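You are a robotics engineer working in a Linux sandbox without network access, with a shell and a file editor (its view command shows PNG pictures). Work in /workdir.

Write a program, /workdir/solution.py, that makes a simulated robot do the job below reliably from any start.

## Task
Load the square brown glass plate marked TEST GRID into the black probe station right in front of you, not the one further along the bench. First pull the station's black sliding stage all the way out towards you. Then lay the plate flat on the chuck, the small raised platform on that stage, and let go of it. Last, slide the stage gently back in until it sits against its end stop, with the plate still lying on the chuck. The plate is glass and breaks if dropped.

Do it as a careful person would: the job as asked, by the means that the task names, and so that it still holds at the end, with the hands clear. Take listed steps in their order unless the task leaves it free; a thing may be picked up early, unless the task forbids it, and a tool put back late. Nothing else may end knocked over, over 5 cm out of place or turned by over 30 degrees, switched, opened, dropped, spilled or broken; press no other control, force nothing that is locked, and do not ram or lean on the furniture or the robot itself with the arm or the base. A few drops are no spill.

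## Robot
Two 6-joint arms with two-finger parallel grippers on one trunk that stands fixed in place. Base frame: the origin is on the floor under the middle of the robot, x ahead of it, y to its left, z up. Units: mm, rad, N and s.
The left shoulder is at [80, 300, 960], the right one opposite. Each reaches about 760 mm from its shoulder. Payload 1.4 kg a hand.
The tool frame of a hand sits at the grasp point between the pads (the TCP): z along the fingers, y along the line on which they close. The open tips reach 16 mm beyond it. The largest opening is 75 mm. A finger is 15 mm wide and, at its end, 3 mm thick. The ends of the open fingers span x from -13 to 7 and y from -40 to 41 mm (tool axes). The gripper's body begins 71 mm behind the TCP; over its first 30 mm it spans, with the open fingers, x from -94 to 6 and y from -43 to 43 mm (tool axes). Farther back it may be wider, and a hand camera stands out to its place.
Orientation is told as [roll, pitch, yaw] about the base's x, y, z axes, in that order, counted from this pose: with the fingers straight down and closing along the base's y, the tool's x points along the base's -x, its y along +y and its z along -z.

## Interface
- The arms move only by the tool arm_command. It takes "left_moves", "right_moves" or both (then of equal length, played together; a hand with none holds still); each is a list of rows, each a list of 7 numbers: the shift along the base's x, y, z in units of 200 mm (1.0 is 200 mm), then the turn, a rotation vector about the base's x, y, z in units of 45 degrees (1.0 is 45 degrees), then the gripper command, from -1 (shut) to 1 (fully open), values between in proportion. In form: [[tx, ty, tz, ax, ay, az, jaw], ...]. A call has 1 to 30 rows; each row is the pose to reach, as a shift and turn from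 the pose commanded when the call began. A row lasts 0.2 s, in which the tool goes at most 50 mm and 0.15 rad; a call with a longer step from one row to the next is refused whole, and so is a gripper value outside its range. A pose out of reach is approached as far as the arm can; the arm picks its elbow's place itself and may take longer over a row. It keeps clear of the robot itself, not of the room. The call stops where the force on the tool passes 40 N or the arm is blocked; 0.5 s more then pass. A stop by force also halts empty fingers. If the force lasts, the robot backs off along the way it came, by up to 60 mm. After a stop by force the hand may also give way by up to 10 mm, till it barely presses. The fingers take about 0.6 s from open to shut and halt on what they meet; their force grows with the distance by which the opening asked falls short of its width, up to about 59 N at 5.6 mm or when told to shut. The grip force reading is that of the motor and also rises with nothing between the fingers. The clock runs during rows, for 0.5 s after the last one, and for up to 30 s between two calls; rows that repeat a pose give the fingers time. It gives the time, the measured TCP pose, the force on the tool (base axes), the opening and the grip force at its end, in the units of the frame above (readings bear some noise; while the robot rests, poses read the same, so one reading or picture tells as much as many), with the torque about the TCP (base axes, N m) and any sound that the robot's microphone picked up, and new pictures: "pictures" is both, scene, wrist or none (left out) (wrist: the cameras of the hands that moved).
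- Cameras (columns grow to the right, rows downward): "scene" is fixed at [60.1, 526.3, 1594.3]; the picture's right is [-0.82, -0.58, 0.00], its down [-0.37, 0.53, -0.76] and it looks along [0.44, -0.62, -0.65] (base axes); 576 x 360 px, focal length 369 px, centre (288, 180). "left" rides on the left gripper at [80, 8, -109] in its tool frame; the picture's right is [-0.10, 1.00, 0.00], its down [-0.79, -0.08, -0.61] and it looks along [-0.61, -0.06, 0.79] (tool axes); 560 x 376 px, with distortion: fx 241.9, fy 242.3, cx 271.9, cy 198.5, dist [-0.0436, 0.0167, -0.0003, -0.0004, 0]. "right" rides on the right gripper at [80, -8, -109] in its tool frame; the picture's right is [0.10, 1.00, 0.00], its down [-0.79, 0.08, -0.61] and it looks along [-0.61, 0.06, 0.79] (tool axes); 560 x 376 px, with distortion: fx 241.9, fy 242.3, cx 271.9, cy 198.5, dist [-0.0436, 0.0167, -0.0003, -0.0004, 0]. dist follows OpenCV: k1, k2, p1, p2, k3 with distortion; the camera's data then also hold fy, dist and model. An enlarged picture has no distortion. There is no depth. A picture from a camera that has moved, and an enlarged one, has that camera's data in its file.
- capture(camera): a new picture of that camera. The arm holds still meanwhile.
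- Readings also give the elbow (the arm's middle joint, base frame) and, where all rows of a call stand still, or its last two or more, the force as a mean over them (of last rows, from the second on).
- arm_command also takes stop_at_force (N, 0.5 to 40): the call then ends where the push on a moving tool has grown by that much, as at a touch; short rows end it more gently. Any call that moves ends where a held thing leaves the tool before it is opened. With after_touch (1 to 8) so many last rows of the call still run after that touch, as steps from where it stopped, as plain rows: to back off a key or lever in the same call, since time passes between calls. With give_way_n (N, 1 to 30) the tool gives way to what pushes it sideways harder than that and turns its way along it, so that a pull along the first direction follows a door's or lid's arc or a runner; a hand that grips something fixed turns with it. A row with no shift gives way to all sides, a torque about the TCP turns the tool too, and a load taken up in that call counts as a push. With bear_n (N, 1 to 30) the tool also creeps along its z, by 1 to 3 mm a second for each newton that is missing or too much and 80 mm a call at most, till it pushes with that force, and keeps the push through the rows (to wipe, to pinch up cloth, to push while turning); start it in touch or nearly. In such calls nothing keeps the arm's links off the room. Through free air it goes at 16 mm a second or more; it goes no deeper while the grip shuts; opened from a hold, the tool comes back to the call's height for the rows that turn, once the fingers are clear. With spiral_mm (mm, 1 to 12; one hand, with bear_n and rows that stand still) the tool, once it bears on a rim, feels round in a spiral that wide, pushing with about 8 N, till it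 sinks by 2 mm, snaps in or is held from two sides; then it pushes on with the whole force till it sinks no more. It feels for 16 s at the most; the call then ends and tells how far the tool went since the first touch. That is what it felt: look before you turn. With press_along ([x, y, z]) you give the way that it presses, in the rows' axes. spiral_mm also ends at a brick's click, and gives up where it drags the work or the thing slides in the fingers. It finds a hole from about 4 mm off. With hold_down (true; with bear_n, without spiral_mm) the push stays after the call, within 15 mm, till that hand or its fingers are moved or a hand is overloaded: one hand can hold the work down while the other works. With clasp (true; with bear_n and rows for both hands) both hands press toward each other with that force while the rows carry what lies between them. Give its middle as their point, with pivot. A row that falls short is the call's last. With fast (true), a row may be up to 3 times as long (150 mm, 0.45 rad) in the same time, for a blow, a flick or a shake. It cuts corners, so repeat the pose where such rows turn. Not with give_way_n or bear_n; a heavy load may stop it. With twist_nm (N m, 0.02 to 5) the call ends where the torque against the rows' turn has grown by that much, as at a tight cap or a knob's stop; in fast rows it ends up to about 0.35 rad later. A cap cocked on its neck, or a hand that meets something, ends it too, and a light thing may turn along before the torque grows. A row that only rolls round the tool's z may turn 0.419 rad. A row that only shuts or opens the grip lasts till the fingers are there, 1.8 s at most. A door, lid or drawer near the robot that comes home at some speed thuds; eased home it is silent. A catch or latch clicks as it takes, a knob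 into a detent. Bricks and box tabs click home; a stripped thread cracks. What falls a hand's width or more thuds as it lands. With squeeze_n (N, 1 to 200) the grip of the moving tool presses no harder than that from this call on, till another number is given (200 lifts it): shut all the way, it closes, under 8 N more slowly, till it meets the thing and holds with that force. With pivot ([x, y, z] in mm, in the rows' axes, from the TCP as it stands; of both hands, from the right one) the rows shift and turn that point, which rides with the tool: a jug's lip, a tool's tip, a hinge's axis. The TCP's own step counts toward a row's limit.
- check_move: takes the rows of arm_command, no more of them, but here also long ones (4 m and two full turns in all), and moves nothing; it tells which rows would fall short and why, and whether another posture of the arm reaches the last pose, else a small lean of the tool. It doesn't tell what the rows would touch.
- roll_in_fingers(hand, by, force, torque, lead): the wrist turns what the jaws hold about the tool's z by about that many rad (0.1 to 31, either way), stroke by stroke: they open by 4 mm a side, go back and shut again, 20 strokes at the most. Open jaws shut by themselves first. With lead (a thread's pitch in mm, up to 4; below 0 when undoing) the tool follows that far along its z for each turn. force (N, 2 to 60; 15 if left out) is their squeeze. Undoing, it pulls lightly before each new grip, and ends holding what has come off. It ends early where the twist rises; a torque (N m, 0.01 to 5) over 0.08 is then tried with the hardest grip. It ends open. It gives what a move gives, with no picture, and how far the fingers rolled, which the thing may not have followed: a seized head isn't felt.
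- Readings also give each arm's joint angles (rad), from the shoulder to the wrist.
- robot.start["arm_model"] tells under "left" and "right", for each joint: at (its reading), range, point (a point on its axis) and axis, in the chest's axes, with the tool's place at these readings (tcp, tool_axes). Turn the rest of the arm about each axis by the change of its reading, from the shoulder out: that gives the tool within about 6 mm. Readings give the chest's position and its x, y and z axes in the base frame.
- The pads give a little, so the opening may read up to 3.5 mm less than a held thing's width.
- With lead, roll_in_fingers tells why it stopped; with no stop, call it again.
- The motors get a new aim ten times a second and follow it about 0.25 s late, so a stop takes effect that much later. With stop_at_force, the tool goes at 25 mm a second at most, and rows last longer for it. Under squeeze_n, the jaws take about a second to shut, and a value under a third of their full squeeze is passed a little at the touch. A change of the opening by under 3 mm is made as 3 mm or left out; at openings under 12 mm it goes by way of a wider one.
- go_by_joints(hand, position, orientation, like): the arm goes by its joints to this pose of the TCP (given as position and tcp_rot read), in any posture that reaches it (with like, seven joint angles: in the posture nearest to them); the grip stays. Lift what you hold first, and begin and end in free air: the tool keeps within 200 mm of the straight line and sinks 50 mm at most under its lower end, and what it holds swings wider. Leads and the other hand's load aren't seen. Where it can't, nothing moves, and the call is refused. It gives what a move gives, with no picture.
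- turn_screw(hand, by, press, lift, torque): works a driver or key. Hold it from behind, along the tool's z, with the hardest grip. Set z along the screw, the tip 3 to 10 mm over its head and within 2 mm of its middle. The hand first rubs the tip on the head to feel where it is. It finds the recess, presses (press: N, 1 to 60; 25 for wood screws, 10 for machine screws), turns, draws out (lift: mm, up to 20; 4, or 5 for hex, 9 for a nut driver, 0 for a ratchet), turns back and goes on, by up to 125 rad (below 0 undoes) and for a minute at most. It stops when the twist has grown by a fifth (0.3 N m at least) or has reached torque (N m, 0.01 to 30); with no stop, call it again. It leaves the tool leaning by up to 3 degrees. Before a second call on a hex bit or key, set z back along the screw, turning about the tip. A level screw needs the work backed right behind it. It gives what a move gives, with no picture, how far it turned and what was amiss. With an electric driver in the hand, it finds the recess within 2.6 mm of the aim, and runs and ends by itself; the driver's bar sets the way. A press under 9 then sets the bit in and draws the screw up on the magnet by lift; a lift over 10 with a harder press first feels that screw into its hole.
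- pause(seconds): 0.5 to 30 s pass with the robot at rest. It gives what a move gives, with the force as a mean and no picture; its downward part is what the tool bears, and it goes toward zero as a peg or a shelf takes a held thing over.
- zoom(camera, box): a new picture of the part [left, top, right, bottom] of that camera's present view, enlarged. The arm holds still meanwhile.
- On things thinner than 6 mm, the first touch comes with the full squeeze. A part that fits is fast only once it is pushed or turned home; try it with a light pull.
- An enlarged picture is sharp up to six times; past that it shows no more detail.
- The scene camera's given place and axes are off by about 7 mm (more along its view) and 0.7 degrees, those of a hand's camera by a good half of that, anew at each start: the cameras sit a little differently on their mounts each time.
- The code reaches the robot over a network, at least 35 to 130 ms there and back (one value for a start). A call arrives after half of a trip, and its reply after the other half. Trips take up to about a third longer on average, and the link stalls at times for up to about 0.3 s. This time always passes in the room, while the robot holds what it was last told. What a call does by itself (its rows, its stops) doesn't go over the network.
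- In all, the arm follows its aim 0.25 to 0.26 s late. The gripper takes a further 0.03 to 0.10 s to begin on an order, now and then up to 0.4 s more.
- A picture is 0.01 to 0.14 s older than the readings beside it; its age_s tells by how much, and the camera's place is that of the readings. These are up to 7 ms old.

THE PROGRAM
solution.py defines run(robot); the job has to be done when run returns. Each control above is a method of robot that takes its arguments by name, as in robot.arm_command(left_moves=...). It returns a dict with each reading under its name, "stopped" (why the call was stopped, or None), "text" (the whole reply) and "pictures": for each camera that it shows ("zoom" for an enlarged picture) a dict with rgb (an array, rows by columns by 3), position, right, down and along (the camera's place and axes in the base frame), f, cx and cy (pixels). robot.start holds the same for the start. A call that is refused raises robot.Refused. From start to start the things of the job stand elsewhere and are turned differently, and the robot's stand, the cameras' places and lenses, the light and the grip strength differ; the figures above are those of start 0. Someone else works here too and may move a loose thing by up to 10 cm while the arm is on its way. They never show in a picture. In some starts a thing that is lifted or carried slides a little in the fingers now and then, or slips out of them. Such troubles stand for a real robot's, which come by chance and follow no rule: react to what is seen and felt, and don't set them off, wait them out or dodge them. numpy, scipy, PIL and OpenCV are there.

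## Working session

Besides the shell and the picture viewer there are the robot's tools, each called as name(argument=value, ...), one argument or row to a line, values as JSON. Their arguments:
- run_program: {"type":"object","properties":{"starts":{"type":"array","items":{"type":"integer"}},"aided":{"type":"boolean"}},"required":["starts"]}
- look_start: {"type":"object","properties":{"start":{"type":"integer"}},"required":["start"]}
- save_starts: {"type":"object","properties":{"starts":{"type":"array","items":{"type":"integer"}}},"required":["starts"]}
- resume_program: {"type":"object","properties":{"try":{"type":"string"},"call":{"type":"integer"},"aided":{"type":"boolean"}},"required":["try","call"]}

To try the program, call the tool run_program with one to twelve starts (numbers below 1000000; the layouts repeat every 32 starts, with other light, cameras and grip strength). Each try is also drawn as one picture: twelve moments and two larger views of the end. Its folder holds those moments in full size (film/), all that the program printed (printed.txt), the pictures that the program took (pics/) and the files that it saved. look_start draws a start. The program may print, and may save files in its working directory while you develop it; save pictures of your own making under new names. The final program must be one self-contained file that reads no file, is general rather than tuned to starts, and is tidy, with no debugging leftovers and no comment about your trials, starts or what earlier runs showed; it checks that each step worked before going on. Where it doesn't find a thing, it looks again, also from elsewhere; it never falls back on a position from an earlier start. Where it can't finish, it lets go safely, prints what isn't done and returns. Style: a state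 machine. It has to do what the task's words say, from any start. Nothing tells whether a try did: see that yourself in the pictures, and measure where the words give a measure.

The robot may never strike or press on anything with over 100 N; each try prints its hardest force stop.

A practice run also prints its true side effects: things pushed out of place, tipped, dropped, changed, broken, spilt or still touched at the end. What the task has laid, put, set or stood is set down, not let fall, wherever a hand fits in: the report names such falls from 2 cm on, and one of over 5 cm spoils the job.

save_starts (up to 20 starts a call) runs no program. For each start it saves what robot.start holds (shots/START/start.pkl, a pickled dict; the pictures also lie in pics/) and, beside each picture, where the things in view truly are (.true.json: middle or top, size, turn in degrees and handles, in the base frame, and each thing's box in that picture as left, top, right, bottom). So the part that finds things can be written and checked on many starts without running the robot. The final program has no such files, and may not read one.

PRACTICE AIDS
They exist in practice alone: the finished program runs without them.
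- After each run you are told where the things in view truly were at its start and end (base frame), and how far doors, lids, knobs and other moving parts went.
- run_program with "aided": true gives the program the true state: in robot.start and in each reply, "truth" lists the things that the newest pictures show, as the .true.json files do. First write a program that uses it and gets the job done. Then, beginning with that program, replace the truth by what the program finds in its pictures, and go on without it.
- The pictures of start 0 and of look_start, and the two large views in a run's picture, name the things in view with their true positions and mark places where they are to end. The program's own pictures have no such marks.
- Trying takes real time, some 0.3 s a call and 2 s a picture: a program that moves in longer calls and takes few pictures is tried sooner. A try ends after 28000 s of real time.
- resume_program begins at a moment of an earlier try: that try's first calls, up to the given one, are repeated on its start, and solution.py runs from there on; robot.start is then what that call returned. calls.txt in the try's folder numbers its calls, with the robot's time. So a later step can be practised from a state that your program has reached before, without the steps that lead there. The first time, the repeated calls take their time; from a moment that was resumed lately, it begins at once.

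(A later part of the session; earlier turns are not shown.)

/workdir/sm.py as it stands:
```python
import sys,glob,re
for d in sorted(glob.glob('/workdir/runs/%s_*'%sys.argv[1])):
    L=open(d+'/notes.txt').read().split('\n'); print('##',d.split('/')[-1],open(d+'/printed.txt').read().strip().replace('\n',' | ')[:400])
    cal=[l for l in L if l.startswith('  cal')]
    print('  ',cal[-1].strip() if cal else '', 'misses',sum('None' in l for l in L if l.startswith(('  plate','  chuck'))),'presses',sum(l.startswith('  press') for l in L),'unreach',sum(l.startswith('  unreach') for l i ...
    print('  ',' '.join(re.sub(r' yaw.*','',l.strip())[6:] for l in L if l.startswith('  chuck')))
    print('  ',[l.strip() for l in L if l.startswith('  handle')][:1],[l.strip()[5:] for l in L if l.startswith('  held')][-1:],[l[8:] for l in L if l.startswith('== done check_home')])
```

run_program(
  starts=[42,37,50,47,53,54],
)

```text
start 42: the program ran to its end; ended at 210 s after 159 calls; force stops 0; side effects: none; picture: runs/026_start42/film.png
truly, at the start (base frame, mm): probe station 2 stage middle [809.0, -10.0, 1009.0], slid to 0.0 (shut 0.0, open 190.0); photomask middle [600.0, -398.0, 901.0], turned -89.0 degrees; probe station 2 chuck top [810.0, -10.0, 1105.0], turned -90.0 degrees; breakdown tester lead middle [561.0, 167.0, 918.0]; breakdown tester range knob middle [613.0, 300.0, 947.0], turned to 0.0 degrees (shut 0.0, open 180.0); ohmmeter lead middle [578.0, 198.0, 981.0]; ohmmeter range knob middle [618.0, 300.0, 1047.0], turned to 0.0 degrees (shut 0.0, open 180.0); probe station 2 ring light switch middle [607.0, -137.0, 977.0], turned to -0.0 degrees (shut 0.0, open 50.0); breakdown tester power switch middle [612.0, 492.0, 944.0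], turned to -0.0 degrees (shut 0.0, open 50.0); breakdown tester middle [760.0, 360.0, 950.0], turned -90.0 degrees; ohmmeter middle [765.0, 360.0, 1050.0], turned -90.0 degrees; lab stool middle [620.0, -180.0, 333.0], turned -110.0 degrees
truly, at the end (base frame, mm): probe station 2 stage middle [809.0, -10.0, 1009.0], slid to 0.0 (shut 0.0, open 190.0); photomask middle [810.0, -9.0, 1106.0], turned -85.0 degrees; probe station 2 chuck top [810.0, -10.0, 1105.0], turned -90.0 degrees; ohmmeter lead middle [578.0, 198.0, 981.0]; breakdown tester lead middle [561.0, 167.0, 918.0]; ohmmeter range knob middle [618.0, 300.0, 1047.0], turned to 0.0 degrees (shut 0.0, open 180.0); probe station 2 vacuum switch middle [607.0, 115.0, 977.0], turned to -0.0 degrees (shut 0.0, open 50.0); breakdown tester range knob middle [613.0, 300.0, 947.0], turned to 0.0 degrees (shut 0.0, open 180.0); computer mouse middle [620.0, -790.0, 919.0], turned -10.0 degrees
truly, parts that move: probe station 2 stage slides from 0 (shut) to 190 (open) mm: 0 at the start, 0 to 190 on the way, 0 at the end; breakdown tester range knob turns from 0 (shut) to 180 (open) degrees: 0 at the start, 0 to 0 on the way, 0 at the end; ohmmeter range knob turns from 0 (shut) to 180 (open) degrees: 0 at the start, 0 to 0 on the way, 0 at the end; probe station 2 ring light switch turns from 0 (shut) to 50 (open) degrees: -0 at the start, -0 to -0 on the way, -0 at the end; breakdown tester power switch turns from 0 (shut) to 50 (open) degrees: -0 at the start, -0 to -0 on the way, -0 at the end; probe station 2 vacuum switch turns from 0 (shut) to 50 (open) degrees: -0 at the start, -0 to -0 on the way, -0 at the end; probe station 2 probe lift lever turns from 0 (shut) to 36 (open) degrees: 36 at the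 start, 36 to 36 on the way, 36 at the end; ohmmeter run button slides from 0 (shut) to 4 (open) mm: -0 at the start, -0 to -0 on the way, -0 at the end
slide_plate: the plate is no longer where it was
Done.

start 37: the program ran to its end; ended at 222 s after 173 calls; force stops 0; side effects: none; picture: runs/026_start37/film.png
truly, at the start (base frame, mm): probe station 2 stage middle [809.0, -10.0, 1009.0], slid to 0.0 (shut 0.0, open 190.0); photomask middle [558.0, -222.0, 901.0], turned 173.0 degrees; probe station 2 chuck top [810.0, -10.0, 1105.0], turned -90.0 degrees; breakdown tester lead middle [561.0, 167.0, 918.0]; breakdown tester range knob middle [613.0, 300.0, 947.0], turned to 0.0 degrees (shut 0.0, open 180.0); ohmmeter lead middle [578.0, 198.0, 981.0]; breakdown tester run button middle [620.0, 348.0, 952.0], slid to -0.0 (shut 0.0, open 4.0); ohmmeter range knob middle [618.0, 300.0, 1047.0], turned to 0.0 degrees (shut 0.0, open 180.0); probe station 2 ring light switch middle [607.0, -137.0, 977.0], turned to -0.0 degrees (shut 0.0, open 50.0); ohmmeter run button middle [625.0, 348.0, 1052.0], slid to -0.0 (shut 0.0, open 4.0); breakdown tester power switch middle [612.0, 492.0, 944.0], turned to -0.0 degrees (shut 0.0, open 50.0); probe station 2 vacuum switch middle [607.0, 115.0, 977.0], turned to -0.0 degrees (shut 0.0, open 50.0); ohmmeter power switch middle [617.0, 492.0, 1044.0], turned to -0.0 degrees (shut 0.0, open 50.0); breakdown tester middle [760.0, 360.0, 950.0], turned -90.0 degrees; ohmmeter middle [765.0, 360.0, 1050.0], turned -90.0 degrees; lab stool middle [620.0, -180.0, 333.0], turned -110.0 degrees
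truly, at the end (base frame, mm): probe station 2 stage middle [809.0, -10.0, 1009.0], slid to 0.3 (shut 0.0, open 190.0); photomask middle [808.0, -9.0, 1106.0], turned -175.0 degrees; probe station 2 chuck top [810.0, -10.0, 1105.0], turned -90.0 degrees; ohmmeter lead middle [578.0, 198.0, 981.0]; ohmmeter range knob middle [618.0, 300.0, 1047.0], turned to 0.0 degrees (shut 0.0, open 180.0); breakdown tester lead middle [561.0, 167.0, 918.0]; probe station 2 vacuum switch middle [607.0, 115.0, 977.0], turned to -0.0 degrees (shut 0.0, open 50.0); ohmmeter run button middle [625.0, 348.0, 1052.0], slid to -0.0 (shut 0.0, open 4.0); breakdown tester range knob middle [613.0, 300.0, 947.0], turned to 0.0 degrees (shut 0.0, open 180.0); breakdown tester run button middle [620.0, 348.0, 952.0], slid to -0.0 (shut 0.0, open 4.0); ohmmeter power switch middle [617.0, 492.0, 1044.0], turned to -0.0 degrees (shut 0.0, open 50.0); computer mouse middle [620.0, -790.0, 919.0], turned -10.0 degrees; breakdown tester power switch middle [612.0, 492.0, 944.0], turned to -0.0 degrees (shut 0.0, open 50.0); probe station 2 ring light switch middle [607.0, -137.0, 977.0], turned to -0.0 degrees (shut 0.0, open 50.0); ohmmeter middle [765.0, 360.0, 1050.0], turned -90.0 degrees
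truly, parts that move: probe station 2 stage slides from 0 (shut) to 190 (open) mm: 0 at the start, 0 to 190 on the way, 0.3 at the end; breakdown tester range knob turns from 0 (shut) to 180 (open) degrees: 0 at the start, 0 to 0 on the way, 0 at the end; breakdown tester run button slides from 0 (shut) to 4 (open) mm: -0 at the start, -0 to -0 on the way, -0 at the end; ohmmeter range knob turns from 0 (shut) to 180 (open) degrees: 0 at the start, 0 to 0 on the way, 0 at the end; probe station 2 ring light switch turns from 0 (shut) to 50 (open) degrees: -0 at the start, -0 to -0 on the way, -0 at the end; ohmmeter run button slides from 0 (shut) to 4 (open) mm: -0 at the start, -0 to -0 on the way, -0 at the end; breakdown tester power switch turns from 0 (shut) to 50 (open) degrees: -0 at the start, -0 to -0 on the way, -0 at the end; probe station 2 vacuum switch turns from 0 (shut) to 50 (open) degrees: -0 at the start, -0 to -0 on the way, -0 at the end
Done.

start 50: the program ran to its end; ended at 206 s after 153 calls; force stops 0; side effects: none; picture: runs/026_start50/film.png
truly, at the start (base frame, mm): probe station 2 stage middle [809.0, -10.0, 1009.0], slid to 0.0 (shut 0.0, open 190.0); photomask middle [624.0, -358.0, 901.0], turned 89.0 degrees; probe station 2 chuck top [810.0, -10.0, 1105.0], turned -90.0 degrees; breakdown tester lead middle [561.0, 167.0, 918.0]; breakdown tester range knob middle [613.0, 300.0, 947.0], turned to 0.0 degrees (shut 0.0, open 180.0); ohmmeter lead middle [578.0, 198.0, 981.0]; ohmmeter range knob middle [618.0, 300.0, 1047.0], turned to 0.0 degrees (shut 0.0, open 180.0); probe station 2 ring light switch middle [607.0, -137.0, 977.0], turned to -0.0 degrees (shut 0.0, open 50.0); probe station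 2 vacuum switch middle [607.0, 115.0, 977.0], turned to -0.0 degrees (shut 0.0, open 50.0); breakdown tester middle [760.0, 360.0, 950.0], turned -90.0 degrees; ohmmeter middle [765.0, 360.0, 1050.0], turned -90.0 degrees; lab stool middle [620.0, -180.0, 333.0], turned -110.0 degrees
truly, at the end (base frame, mm): probe station 2 stage middle [809.0, -10.0, 1009.0], slid to 0.0 (shut 0.0, open 190.0); photomask middle [809.0, -9.0, 1106.0], turned 95.0 degrees; probe station 2 chuck top [810.0, -10.0, 1105.0], turned -90.0 degrees; ohmmeter lead middle [578.0, 198.0, 981.0]; ohmmeter range knob middle [618.0, 300.0, 1047.0], turned to 0.0 degrees (shut 0.0, open 180.0); breakdown tester lead middle [561.0, 167.0, 918.0]; probe station 2 vacuum switch middle [607.0, 115.0, 977.0], turned to -0.0 degrees (shut 0.0, open 50.0); breakdown tester range knob middle [613.0, 300.0, 947.0], turned to 0.0 degrees (shut 0.0, open 180.0); computer mouse middle [620.0, -790.0, 919.0], turned -10.0 degrees
truly, parts that move: probe station 2 stage slides from 0 (shut) to 190 (open) mm: 0 at the start, 0 to 190 on the way, 0 at the end; breakdown tester range knob turns from 0 (shut) to 180 (open) degrees: 0 at the start, 0 to 0 on the way, 0 at the end; ohmmeter range knob turns from 0 (shut) to 180 (open) degrees: 0 at the start, 0 to 0 on the way, 0 at the end; probe station 2 ring light switch turns from 0 (shut) to 50 (open) degrees: -0 at the start, -0 to -0 on the way, -0 at the end; probe station 2 vacuum switch turns from 0 (shut) to 50 (open) degrees: -0 at the start, -0 to -0 on the way, -0 at the end; breakdown tester run button slides from 0 (shut) to 4 (open) mm: -0 at the start, -0 to -0 on the way, -0 at the end; ohmmeter run button slides from 0 (shut) to 4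 (open) mm: -0 at the start, -0 to -0 on the way, -0 at the end; probe station 2 probe lift lever turns from 0 (shut) to 36 (open) degrees: 36 at the start, 36 to 36 on the way, 36 at the end
slide_plate: the plate is no longer where it was
Done.

start 47: the program ran to its end; ended at 195 s after 143 calls; force stops 0; side effects: none; picture: runs/026_start47/film.png
truly, at the start (base frame, mm): probe station 2 stage middle [759.0, 40.0, 1009.0], slid to 0.0 (shut 0.0, open 190.0); photomask middle [517.0, -308.0, 901.0], turned 106.0 degrees; probe station 2 chuck top [760.0, 40.0, 1105.0], turned -90.0 degrees; breakdown tester lead middle [511.0, 217.0, 918.0]; breakdown tester range knob middle [563.0, 350.0, 947.0], turned to 0.0 degrees (shut 0.0, open 180.0); breakdown tester run button middle [570.0, 398.0, 952.0], slid to -0.0 (shut 0.0, open 4.0); probe station 2 vacuum switch middle [557.0, 165.0, 977.0], turned to -0.0 degrees (shut 0.0, open 50.0); ohmmeter range knob middle [568.0, 350.0, 1047.0], turned to 0.0 degrees (shut 0.0, open 180.0); ohmmeter run button middle [575.0, 398.0, 1052.0], slid to -0.0 (shut 0.0, open 4.0); probe station 2 ring light switch middle [557.0, -87.0, 977.0], turned to -0.0 degrees (shut 0.0, open 50.0); breakdown tester power switch middle [562.0, 542.0, 944.0], turned to -0.0 degrees (shut 0.0, open 50.0); ohmmeter power switch middle [567.0, 542.0, 1044.0], turned to -0.0 degrees (shut 0.0, open 50.0); breakdown tester middle [710.0, 410.0, 950.0], turned -90.0 degrees; ohmmeter middle [715.0, 410.0, 1050.0], turned -90.0 degrees; lab stool middle [570.0, -130.0, 333.0], turned -110.0 degrees
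truly, at the end (base frame, mm): probe station 2 stage middle [759.0, 40.0, 1009.0], slid to 0.0 (shut 0.0, open 190.0); photomask middle [759.0, 41.0, 1106.0], turned 95.0 degrees; probe station 2 chuck top [760.0, 40.0, 1105.0], turned -90.0 degrees; ohmmeter lead middle [528.0, 248.0, 981.0]; probe station 2 vacuum switch middle [557.0, 165.0, 977.0], turned to -0.0 degrees (shut 0.0, open 50.0); breakdown tester lead middle [511.0, 217.0, 918.0]; ohmmeter range knob middle [568.0, 350.0, 1047.0], turned to 0.0 degrees (shut 0.0, open 180.0); ohmmeter run button middle [575.0, 398.0, 1052.0], slid to -0.0 (shut 0.0, open 4.0); breakdown tester range knob middle [563.0, 350.0, 947.0], turned to 0.0 degrees (shut 0.0, open 180.0); breakdown tester run button middle [570.0, 398.0, 952.0], slid to -0.0 (shut 0.0, open 4.0); computer mouse middle [570.0, -740.0, 919.0], turned -10.0 degrees; probe station 2 ring light switch middle [557.0, -87.0, 977.0], turned to -0.0 degrees (shut 0.0, open 50.0); capacitance meter power switch middle [562.0, -833.0, 944.0], turned to -0.0 degrees (shut 0.0, open 50.0); computer monitor middle [770.0, -465.0, 1133.0], turned -90.0 degrees; ohmmeter power switch middle [567.0, 542.0, 1044.0], turned to -0.0 degrees (shut 0.0, open 50.0); ohmmeter middle [715.0, 410.0, 1050.0], turned -90.0 degrees
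truly, parts that move: probe station 2 stage slides from 0 (shut) to 190 (open) mm: 0 at the start, 0 to 190 on the way, 0 at the end; breakdown tester range knob turns from 0 (shut) to 180 (open) degrees: 0 at the start, 0 to 0 on the way, 0 at the end; breakdown tester run button slides from 0 (shut) to 4 (open) mm: -0 at the start, -0 to -0 on the way, -0 at the end; probe station 2 vacuum switch turns from 0 (shut) to 50 (open) degrees: -0 at the start, -0 to -0 on the way, -0 at the end; ohmmeter range knob turns from 0 (shut) to 180 (open) degrees: 0 at the start, 0 to 0 on the way, 0 at the end; ohmmeter run button slides from 0 (shut) to 4 (open) mm: -0 at the start, -0 to -0 on the way, -0 at the end; probe station 2 ring light switch turns from 0 (shut) to 50 (open) degrees: -0 at the start, -0 to -0 on the way, -0 at the end; breakdown tester power switch turns from 0 (shut) to 50 (open) degrees: -0 at the start, -0 to -0 on the way, -0 at the end
Done.

start 53: the program ran to its end; ended at 189 s after 148 calls; force stops 0; side effects: none; picture: runs/026_start53/film.png
truly, at the start (base frame, mm): probe station 2 stage middle [759.0, 90.0, 1009.0], slid to 0.0 (shut 0.0, open 190.0); photomask middle [524.0, -294.0, 901.0], turned -35.0 degrees; probe station 2 chuck top [760.0, 90.0, 1105.0], turned -90.0 degrees; breakdown tester lead middle [511.0, 267.0, 918.0]; ohmmeter lead middle [528.0, 298.0, 981.0]; breakdown tester run button middle [570.0, 448.0, 952.0], slid to -0.0 (shut 0.0, open 4.0); probe station 2 ring light switch middle [557.0, -37.0, 977.0], turned to -0.0 degrees (shut 0.0, open 50.0); breakdown tester middle [710.0, 460.0, 950.0], turned -90.0 degrees; ohmmeter middle [715.0, 460.0, 1050.0], turned -90.0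 degrees; computer mouse middle [570.0, -690.0, 919.0], turned -10.0 degrees; lab stool middle [570.0, -80.0, 333.0], turned -110.0 degrees
truly, at the end (base frame, mm): probe station 2 stage middle [759.0, 90.0, 1009.0], slid to 0.0 (shut 0.0, open 190.0); photomask middle [758.0, 90.0, 1106.0], turned -85.0 degrees; probe station 2 chuck top [760.0, 90.0, 1105.0], turned -90.0 degrees; computer mouse middle [570.0, -690.0, 919.0], turned -10.0 degrees; capacitance meter power switch middle [562.0, -783.0, 944.0], turned to -0.0 degrees (shut 0.0, open 50.0); probe station 2 ring light switch middle [557.0, -37.0, 977.0], turned to -0.0 degrees (shut 0.0, open 50.0); computer monitor middle [770.0, -415.0, 1133.0], turned -90.0 degrees
truly, parts that move: probe station 2 stage slides from 0 (shut) to 190 (open) mm: 0 at the start, 0 to 190 on the way, 0 at the end; breakdown tester run button slides from 0 (shut) to 4 (open) mm: -0 at the start, -0 to -0 on the way, -0 at the end; probe station 2 ring light switch turns from 0 (shut) to 50 (open) degrees: -0 at the start, -0 to -0 on the way, -0 at the end; probe station 2 vacuum switch turns from 0 (shut) to 50 (open) degrees: -0 at the start, -0 to -0 on the way, -0 at the end; probe station 2 probe lift lever turns from 0 (shut) to 36 (open) degrees: 36 at the start, 36 to 36 on the way, 36 at the end; source meter power switch turns from 0 (shut) to 50 (open) degrees: 50 at the start, 50 to 50 on the way, 50 at the end; capacitance meter power switch turns from 0 (shut) to 50 (open) degrees: -0 at the start, -0 to -0 on the way, -0 at the end; ohmmeter range knob turns from 0 (shut) to 180 (open) degrees: 0 at the start, 0 to 0 on the way, 0 at the end
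Done.

start 54: the program ran to its end; ended at 199 s after 148 calls; force stops 0; side effects: none; picture: runs/026_start54/film.png
truly, at the start (base frame, mm): probe station 2 stage middle [759.0, 90.0, 1009.0], slid to 0.0 (shut 0.0, open 190.0); photomask middle [579.0, -275.0, 901.0], turned -78.0 degrees; probe station 2 chuck top [760.0, 90.0, 1105.0], turned -90.0 degrees; breakdown tester lead middle [511.0, 267.0, 918.0]; ohmmeter lead middle [532.0, 298.0, 974.0]; breakdown tester range knob middle [563.0, 400.0, 947.0], turned to 0.0 degrees (shut 0.0, open 180.0); probe station 2 vacuum switch middle [557.0, 215.0, 977.0], turned to -0.0 degrees (shut 0.0, open 50.0); breakdown tester run button middle [570.0, 448.0, 952.0], slid to -0.0 (shut 0.0, open 4.0); ohmmeter range knob middle [568.0, 400.0, 1047.0], turned to 0.0 degrees (shut 0.0, open 180.0); ohmmeter run button middle [575.0, 448.0, 1052.0], slid to -0.0 (shut 0.0, open 4.0); probe station 2 ring light switch middle [557.0, -37.0, 977.0], turned to -0.0 degrees (shut 0.0, open 50.0); breakdown tester middle [710.0, 460.0, 950.0], turned -90.0 degrees; ohmmeter power switch middle [567.0, 592.0, 1044.0], turned to -0.0 degrees (shut 0.0, open 50.0); ohmmeter middle [715.0, 460.0, 1050.0], turned -90.0 degrees; computer mouse middle [570.0, -690.0, 919.0], turned -10.0 degrees; computer monitor middle [770.0, -415.0, 1133.0], turned -90.0 degrees
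truly, at the end (base frame, mm): probe station 2 stage middle [759.0, 90.0, 1009.0], slid to -0.0 (shut 0.0, open 190.0); photomask middle [760.0, 91.0, 1106.0], turned -87.0 degrees; probe station 2 chuck top [760.0, 90.0, 1105.0], turned -90.0 degrees; ohmmeter lead middle [528.0, 298.0, 980.0]; probe station 2 vacuum switch middle [557.0, 215.0, 977.0], turned to -0.0 degrees (shut 0.0, open 50.0); breakdown tester lead middle [511.0, 267.0, 918.0]; ohmmeter range knob middle [568.0, 400.0, 1047.0], turned to 0.0 degrees (shut 0.0, open 180.0); probe station 2 ring light switch middle [557.0, -37.0, 977.0], turned to -0.0 degrees (shut 0.0, open 50.0); computer mouse middle [570.0, -690.0, 919.0], turned -10.0 degrees; breakdown tester range knob middle [563.0, 400.0, 947.0], turned to 0.0 degrees (shut 0.0, open 180.0); ohmmeter run button middle [575.0, 448.0, 1052.0], slid to -0.0 (shut 0.0, open 4.0); breakdown tester run button middle [570.0, 448.0, 952.0], slid to -0.0 (shut 0.0, open 4.0); capacitance meter power switch middle [562.0, -783.0, 944.0], turned to -0.0 degrees (shut 0.0, open 50.0); computer monitor middle [770.0, -415.0, 1133.0], turned -90.0 degrees
truly, parts that move: probe station 2 stage slides from 0 (shut) to 190 (open) mm: 0 at the start, 0 to 190 on the way, -0 at the end; breakdown tester range knob turns from 0 (shut) to 180 (open) degrees: 0 at the start, 0 to 0 on the way, 0 at the end; probe station 2 vacuum switch turns from 0 (shut) to 50 (open) degrees: -0 at the start, -0 to -0 on the way, -0 at the end; breakdown tester run button slides from 0 (shut) to 4 (open) mm: -0 at the start, -0 to -0 on the way, -0 at the end; ohmmeter range knob turns from 0 (shut) to 180 (open) degrees: 0 at the start, 0 to 0 on the way, 0 at the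 end; ohmmeter run button slides from 0 (shut) to 4 (open) mm: -0 at the start, -0 to -0 on the way, -0 at the end; probe station 2 ring light switch turns from 0 (shut) to 50 (open) degrees: -0 at the start, -0 to -0 on the way, -0 at the end; ohmmeter power switch turns from 0 (shut) to 50 (open) degrees: -0 at the start, -0 to -0 on the way, -0 at the end
Done.
```

```bash
cd /workdir; python3 sm.py 026 | cut -c1-200 | grep -v "left v"; sed -n '/== done check_laid/,/== done push_stage/p' runs/026_start42/notes.txt | tail -22 | cut -c1-140; cat dr.py
```

```text
## 026_start37 Done.
   cal 38 [0, 0, 0, 0, 0, 0, 0, 0, 0, 0] misses 0 presses 3 unreach 0
   ['handle [694.2  12.2 999.1] dip 24'] ['[ 1.6  2.4 79.3] normal [0.3 0.4]'] ['check_home t222 out -2.6 [0.5 0.7 2.2]']
## 026_start42 slide_plate: the plate is no longer where it was | Done.
   cal 55 [0, 0, 0, 0, 0, 0, 0, 0, 0, 0] misses 1 presses 2 unreach 0
   ['handle [ 721.8    5.  1000.1] dip 18'] ['[-0.9  4.2 88.7] normal [0.  0.8]'] ['check_home t210 out -3.3 [1.6 1.8 1.8]']
## 026_start47 Done.
   cal 31 [0, 0, 0, 0, 0, 0, 0, 0, 0, 0] misses 0 presses 1 unreach 0
   ['handle [664.6  59.5 996.1] dip 30'] ['[ 0.6  3.6 77.1] normal [0.2 0.5]'] ['check_home t195 out -2.6 [-0.3  1.7  0.5]']
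## 026_start50 slide_plate: the plate is no longer where it was | Done.
   cal 49 [0, 0, 0, 0, 0, 0, 0, 0, 0, 0] misses 1 presses 2 unreach 0
   ['handle [709.7  10.4 997.4] dip 21'] ['[ 1.7  2.3 85. ] normal [-0.3  1.2]'] ['check_home t206 out -2.6 [ 0.2  0.6 -1.7]']
## 026_start53 Done.
   cal 80 [0, 0, 0, 0, 0, 0, 0, 0, 0, 0] misses 0 presses 1 unreach 0
   ['handle [664.1  97.7 997.9] dip 30'] ['[-8.5 11.  73.1] normal [-1.4  1.1]'] ['check_home t189 out -1.7 [-0.4  1.7  2.1]']
## 026_start54 Done.
   cal 67 [0, 0, 0, 0, 0, 0, 0, 0, 0, 0] misses 0 presses 1 unreach 0
   ['handle [ 658.8  124.  1000.6] dip 30'] ['[-1.8  2.9 87.1] normal [ 0.3 -0.2]'] ['check_home t199 out -0.8 [1.6 2.  1.3]']
    . l 5 t181 [ 487.7   26.2 1015.6] lag [ 2.8 -3.1 -1.3] [ 0.6  0.2 -0. ] F [-2.7  3.6  0.9] gap 44.6 0.1 
    . l 1 t182 [ 489.8   25.5 1013.7] lag [ 2.2 -3.1  0.2] [ 0.4  0.1 -0.1] F [ 0.1 -0.7 -0.5] gap 44.6 0.1 
    . l 1 t182 [ 491.5   22.8 1012.8] lag [ 2.7 -3.3  1.3] [ 0.5  0.1 -0. ] F [-5.7  5.9 -1.3] gap 44.6 0.1 
    . l 3 t184 [ 511.5   11.4 1006.2] lag [ 4.8 -0.7  0.1] [ 0.4  0.1 -0.2] F [-3.1  2.2 -0.4] gap 44.6 0.0 
    . l 1 t184 [ 515.    13.5 1004.9] lag [ 4.  -0.5  1.4] [ 0.3 -0.1 -0.1] F [ 0.3 -2.1 -1.3] gap 44.6 0.0 
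    . l 2 t185 [ 532.9    6.  1000.4] lag [ 3.8 -0.  -0.2] [ 0.4 -0.1 -0.2] F [-4.   3.4  0.5] gap 44.6 0.2 
    . l 3 t187 [ 534.4    5.2 1002.4] lag [ 2.2  0.9 -2.1] [ 3.7 -0.3 -1.3] F [-4.2  2.1  0.9] gap 11.2 52.9 
    . l 20 t192 [ 713.3    5.8 1004.4] lag [ 1.3 -1.3 -4.2] [ 4.9 -0.6 -2.4] F [-17.8   9.2   0.3] gap 10.6 53.0 
    . l 2 t193 [ 716.3    5.5 1004.5] lag [ 1.7 -1.  -4.3] [ 5.  -0.5 -2.5] F [-12.9   5.9   0.2] gap 10.6 52.6 
    . l 2 t194 [ 719.7    5.  1004.9] lag [ 1.9 -0.6 -4.7] [ 5.  -0.5 -2.4] F [-10.8   4.8  -0.6] gap 10.6 52.8 
    . l 2 t195 [ 723.9    5.1 1005.1] lag [ 1.1 -0.7 -4.9] [ 4.9 -0.6 -2.5] F [-9.4  4.7  0.3] gap 10.6 52.6 
    . l 2 t196 [ 726.2    5.6 1004.8] lag [ 2.4 -1.2 -4.6] [ 4.9 -0.7 -2.5] F [-10.6   4.9  -0.6] gap 10.6 53.1 
    . l 2 t197 [ 727.4    5.5 1005. ] lag [ 4.9 -1.4 -5. ] [ 4.5 -1.4 -2.6] F [-19.2   9.9  -0.1] gap 10.8 53.2 
  creep True {'step': 3.5, 'stall': 4.0, 'free': 5.2, 'most': 23.2}
    . l 2 t198 [ 727.5    5.6 1005.7] lag [ 4.1 -0.2  1.2] [ 2.8 -1.4 -1.5] F [-9.   3.6  0.4] gap 10.1 53.1 
    . l 3 t200 [ 728.6    4.9 1008.3] lag [ 2.9  0.6 -1.4] [ 0.3 -0.4 -0.3] F [-7.6  4.7  0. ] gap 45.0 0.0 
    . l 2 t200 [725.5   6.5 990.3] lag [ 1.5  0.8 14.5] [-0.3 -1.1 -0.4] F [ 1.5 -1.1 -0.6] gap 45.0 0.1 
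    . l 2 t202 [ 719.8    8.2 1013.4] lag [0.1 1.7 9.3] [-0.  -0.7 -0.2] F [ 9.9 -6.3  0.6] gap 45.0 0.0 
    . l 1 t202 [ 712.4   12.1 1007.2] lag [-0.7  1.5 12.6] [-0.  -0.9  0.1] F [ 5.3 -3.1 -1.9] gap 45.0 0.0 
    . l 2 t203 [ 702.3   17.3 1016.4] lag [-2.2  0.2 10.5] [-0.1 -0.8  0.1] F [ 8.2 -4.   0.6] gap 45.0 0.1 
    . l 7 t205 [ 579.3   64.5 1052.6] lag [-2.3  0.5  4.5] [ 0.  -0.3  0.2] F [ 5.6 -2.6 -0.4] gap 45.0 0.0 
== done push_stage t205 out -3.0 [1.6 1.8 1.8]
import sys,glob,re,numpy as np
num=lambda s:[float(x) for x in re.findall(r'-?\d+\.?\d*',s)]
for pat in sys.argv[1:]:
  for d in sorted(glob.glob('/workdir/runs/%s*'%pat)):
    try: L=open(d+'/notes.txt').read().split('\n')
    except: continue
    print('##',d.split('/')[-1]); on=False
    for l in L:
        if l.startswith('  press'): on=True; hand=None; plate=None; print(l[:130]); last=None
        elif l.startswith('== done slide') or l.startswith('  !'): on=False; l.startswith('  !') and print(l[:120])
        elif on and l.startswith('    . r'):
            n=num(l[8:].replace(' t',' ')); last=(np.array(n[2:5]),n[5:8],n[8:11],n[11:14])
        elif on and l.startswith('  plate right') and 'None' not in l:
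            n=num(l.split('[',1)[1]); p=np.array(n[:4])
            if hand is not None: print('     hand',(last[0]-hand).round(),'plate',(p-plate)[[0,1,3]].round(),'lag',last[1],last[2],'F',last[3])
            hand,plate=last[0],p
        elif l.startswith('  edge'): print(l[:50])
```

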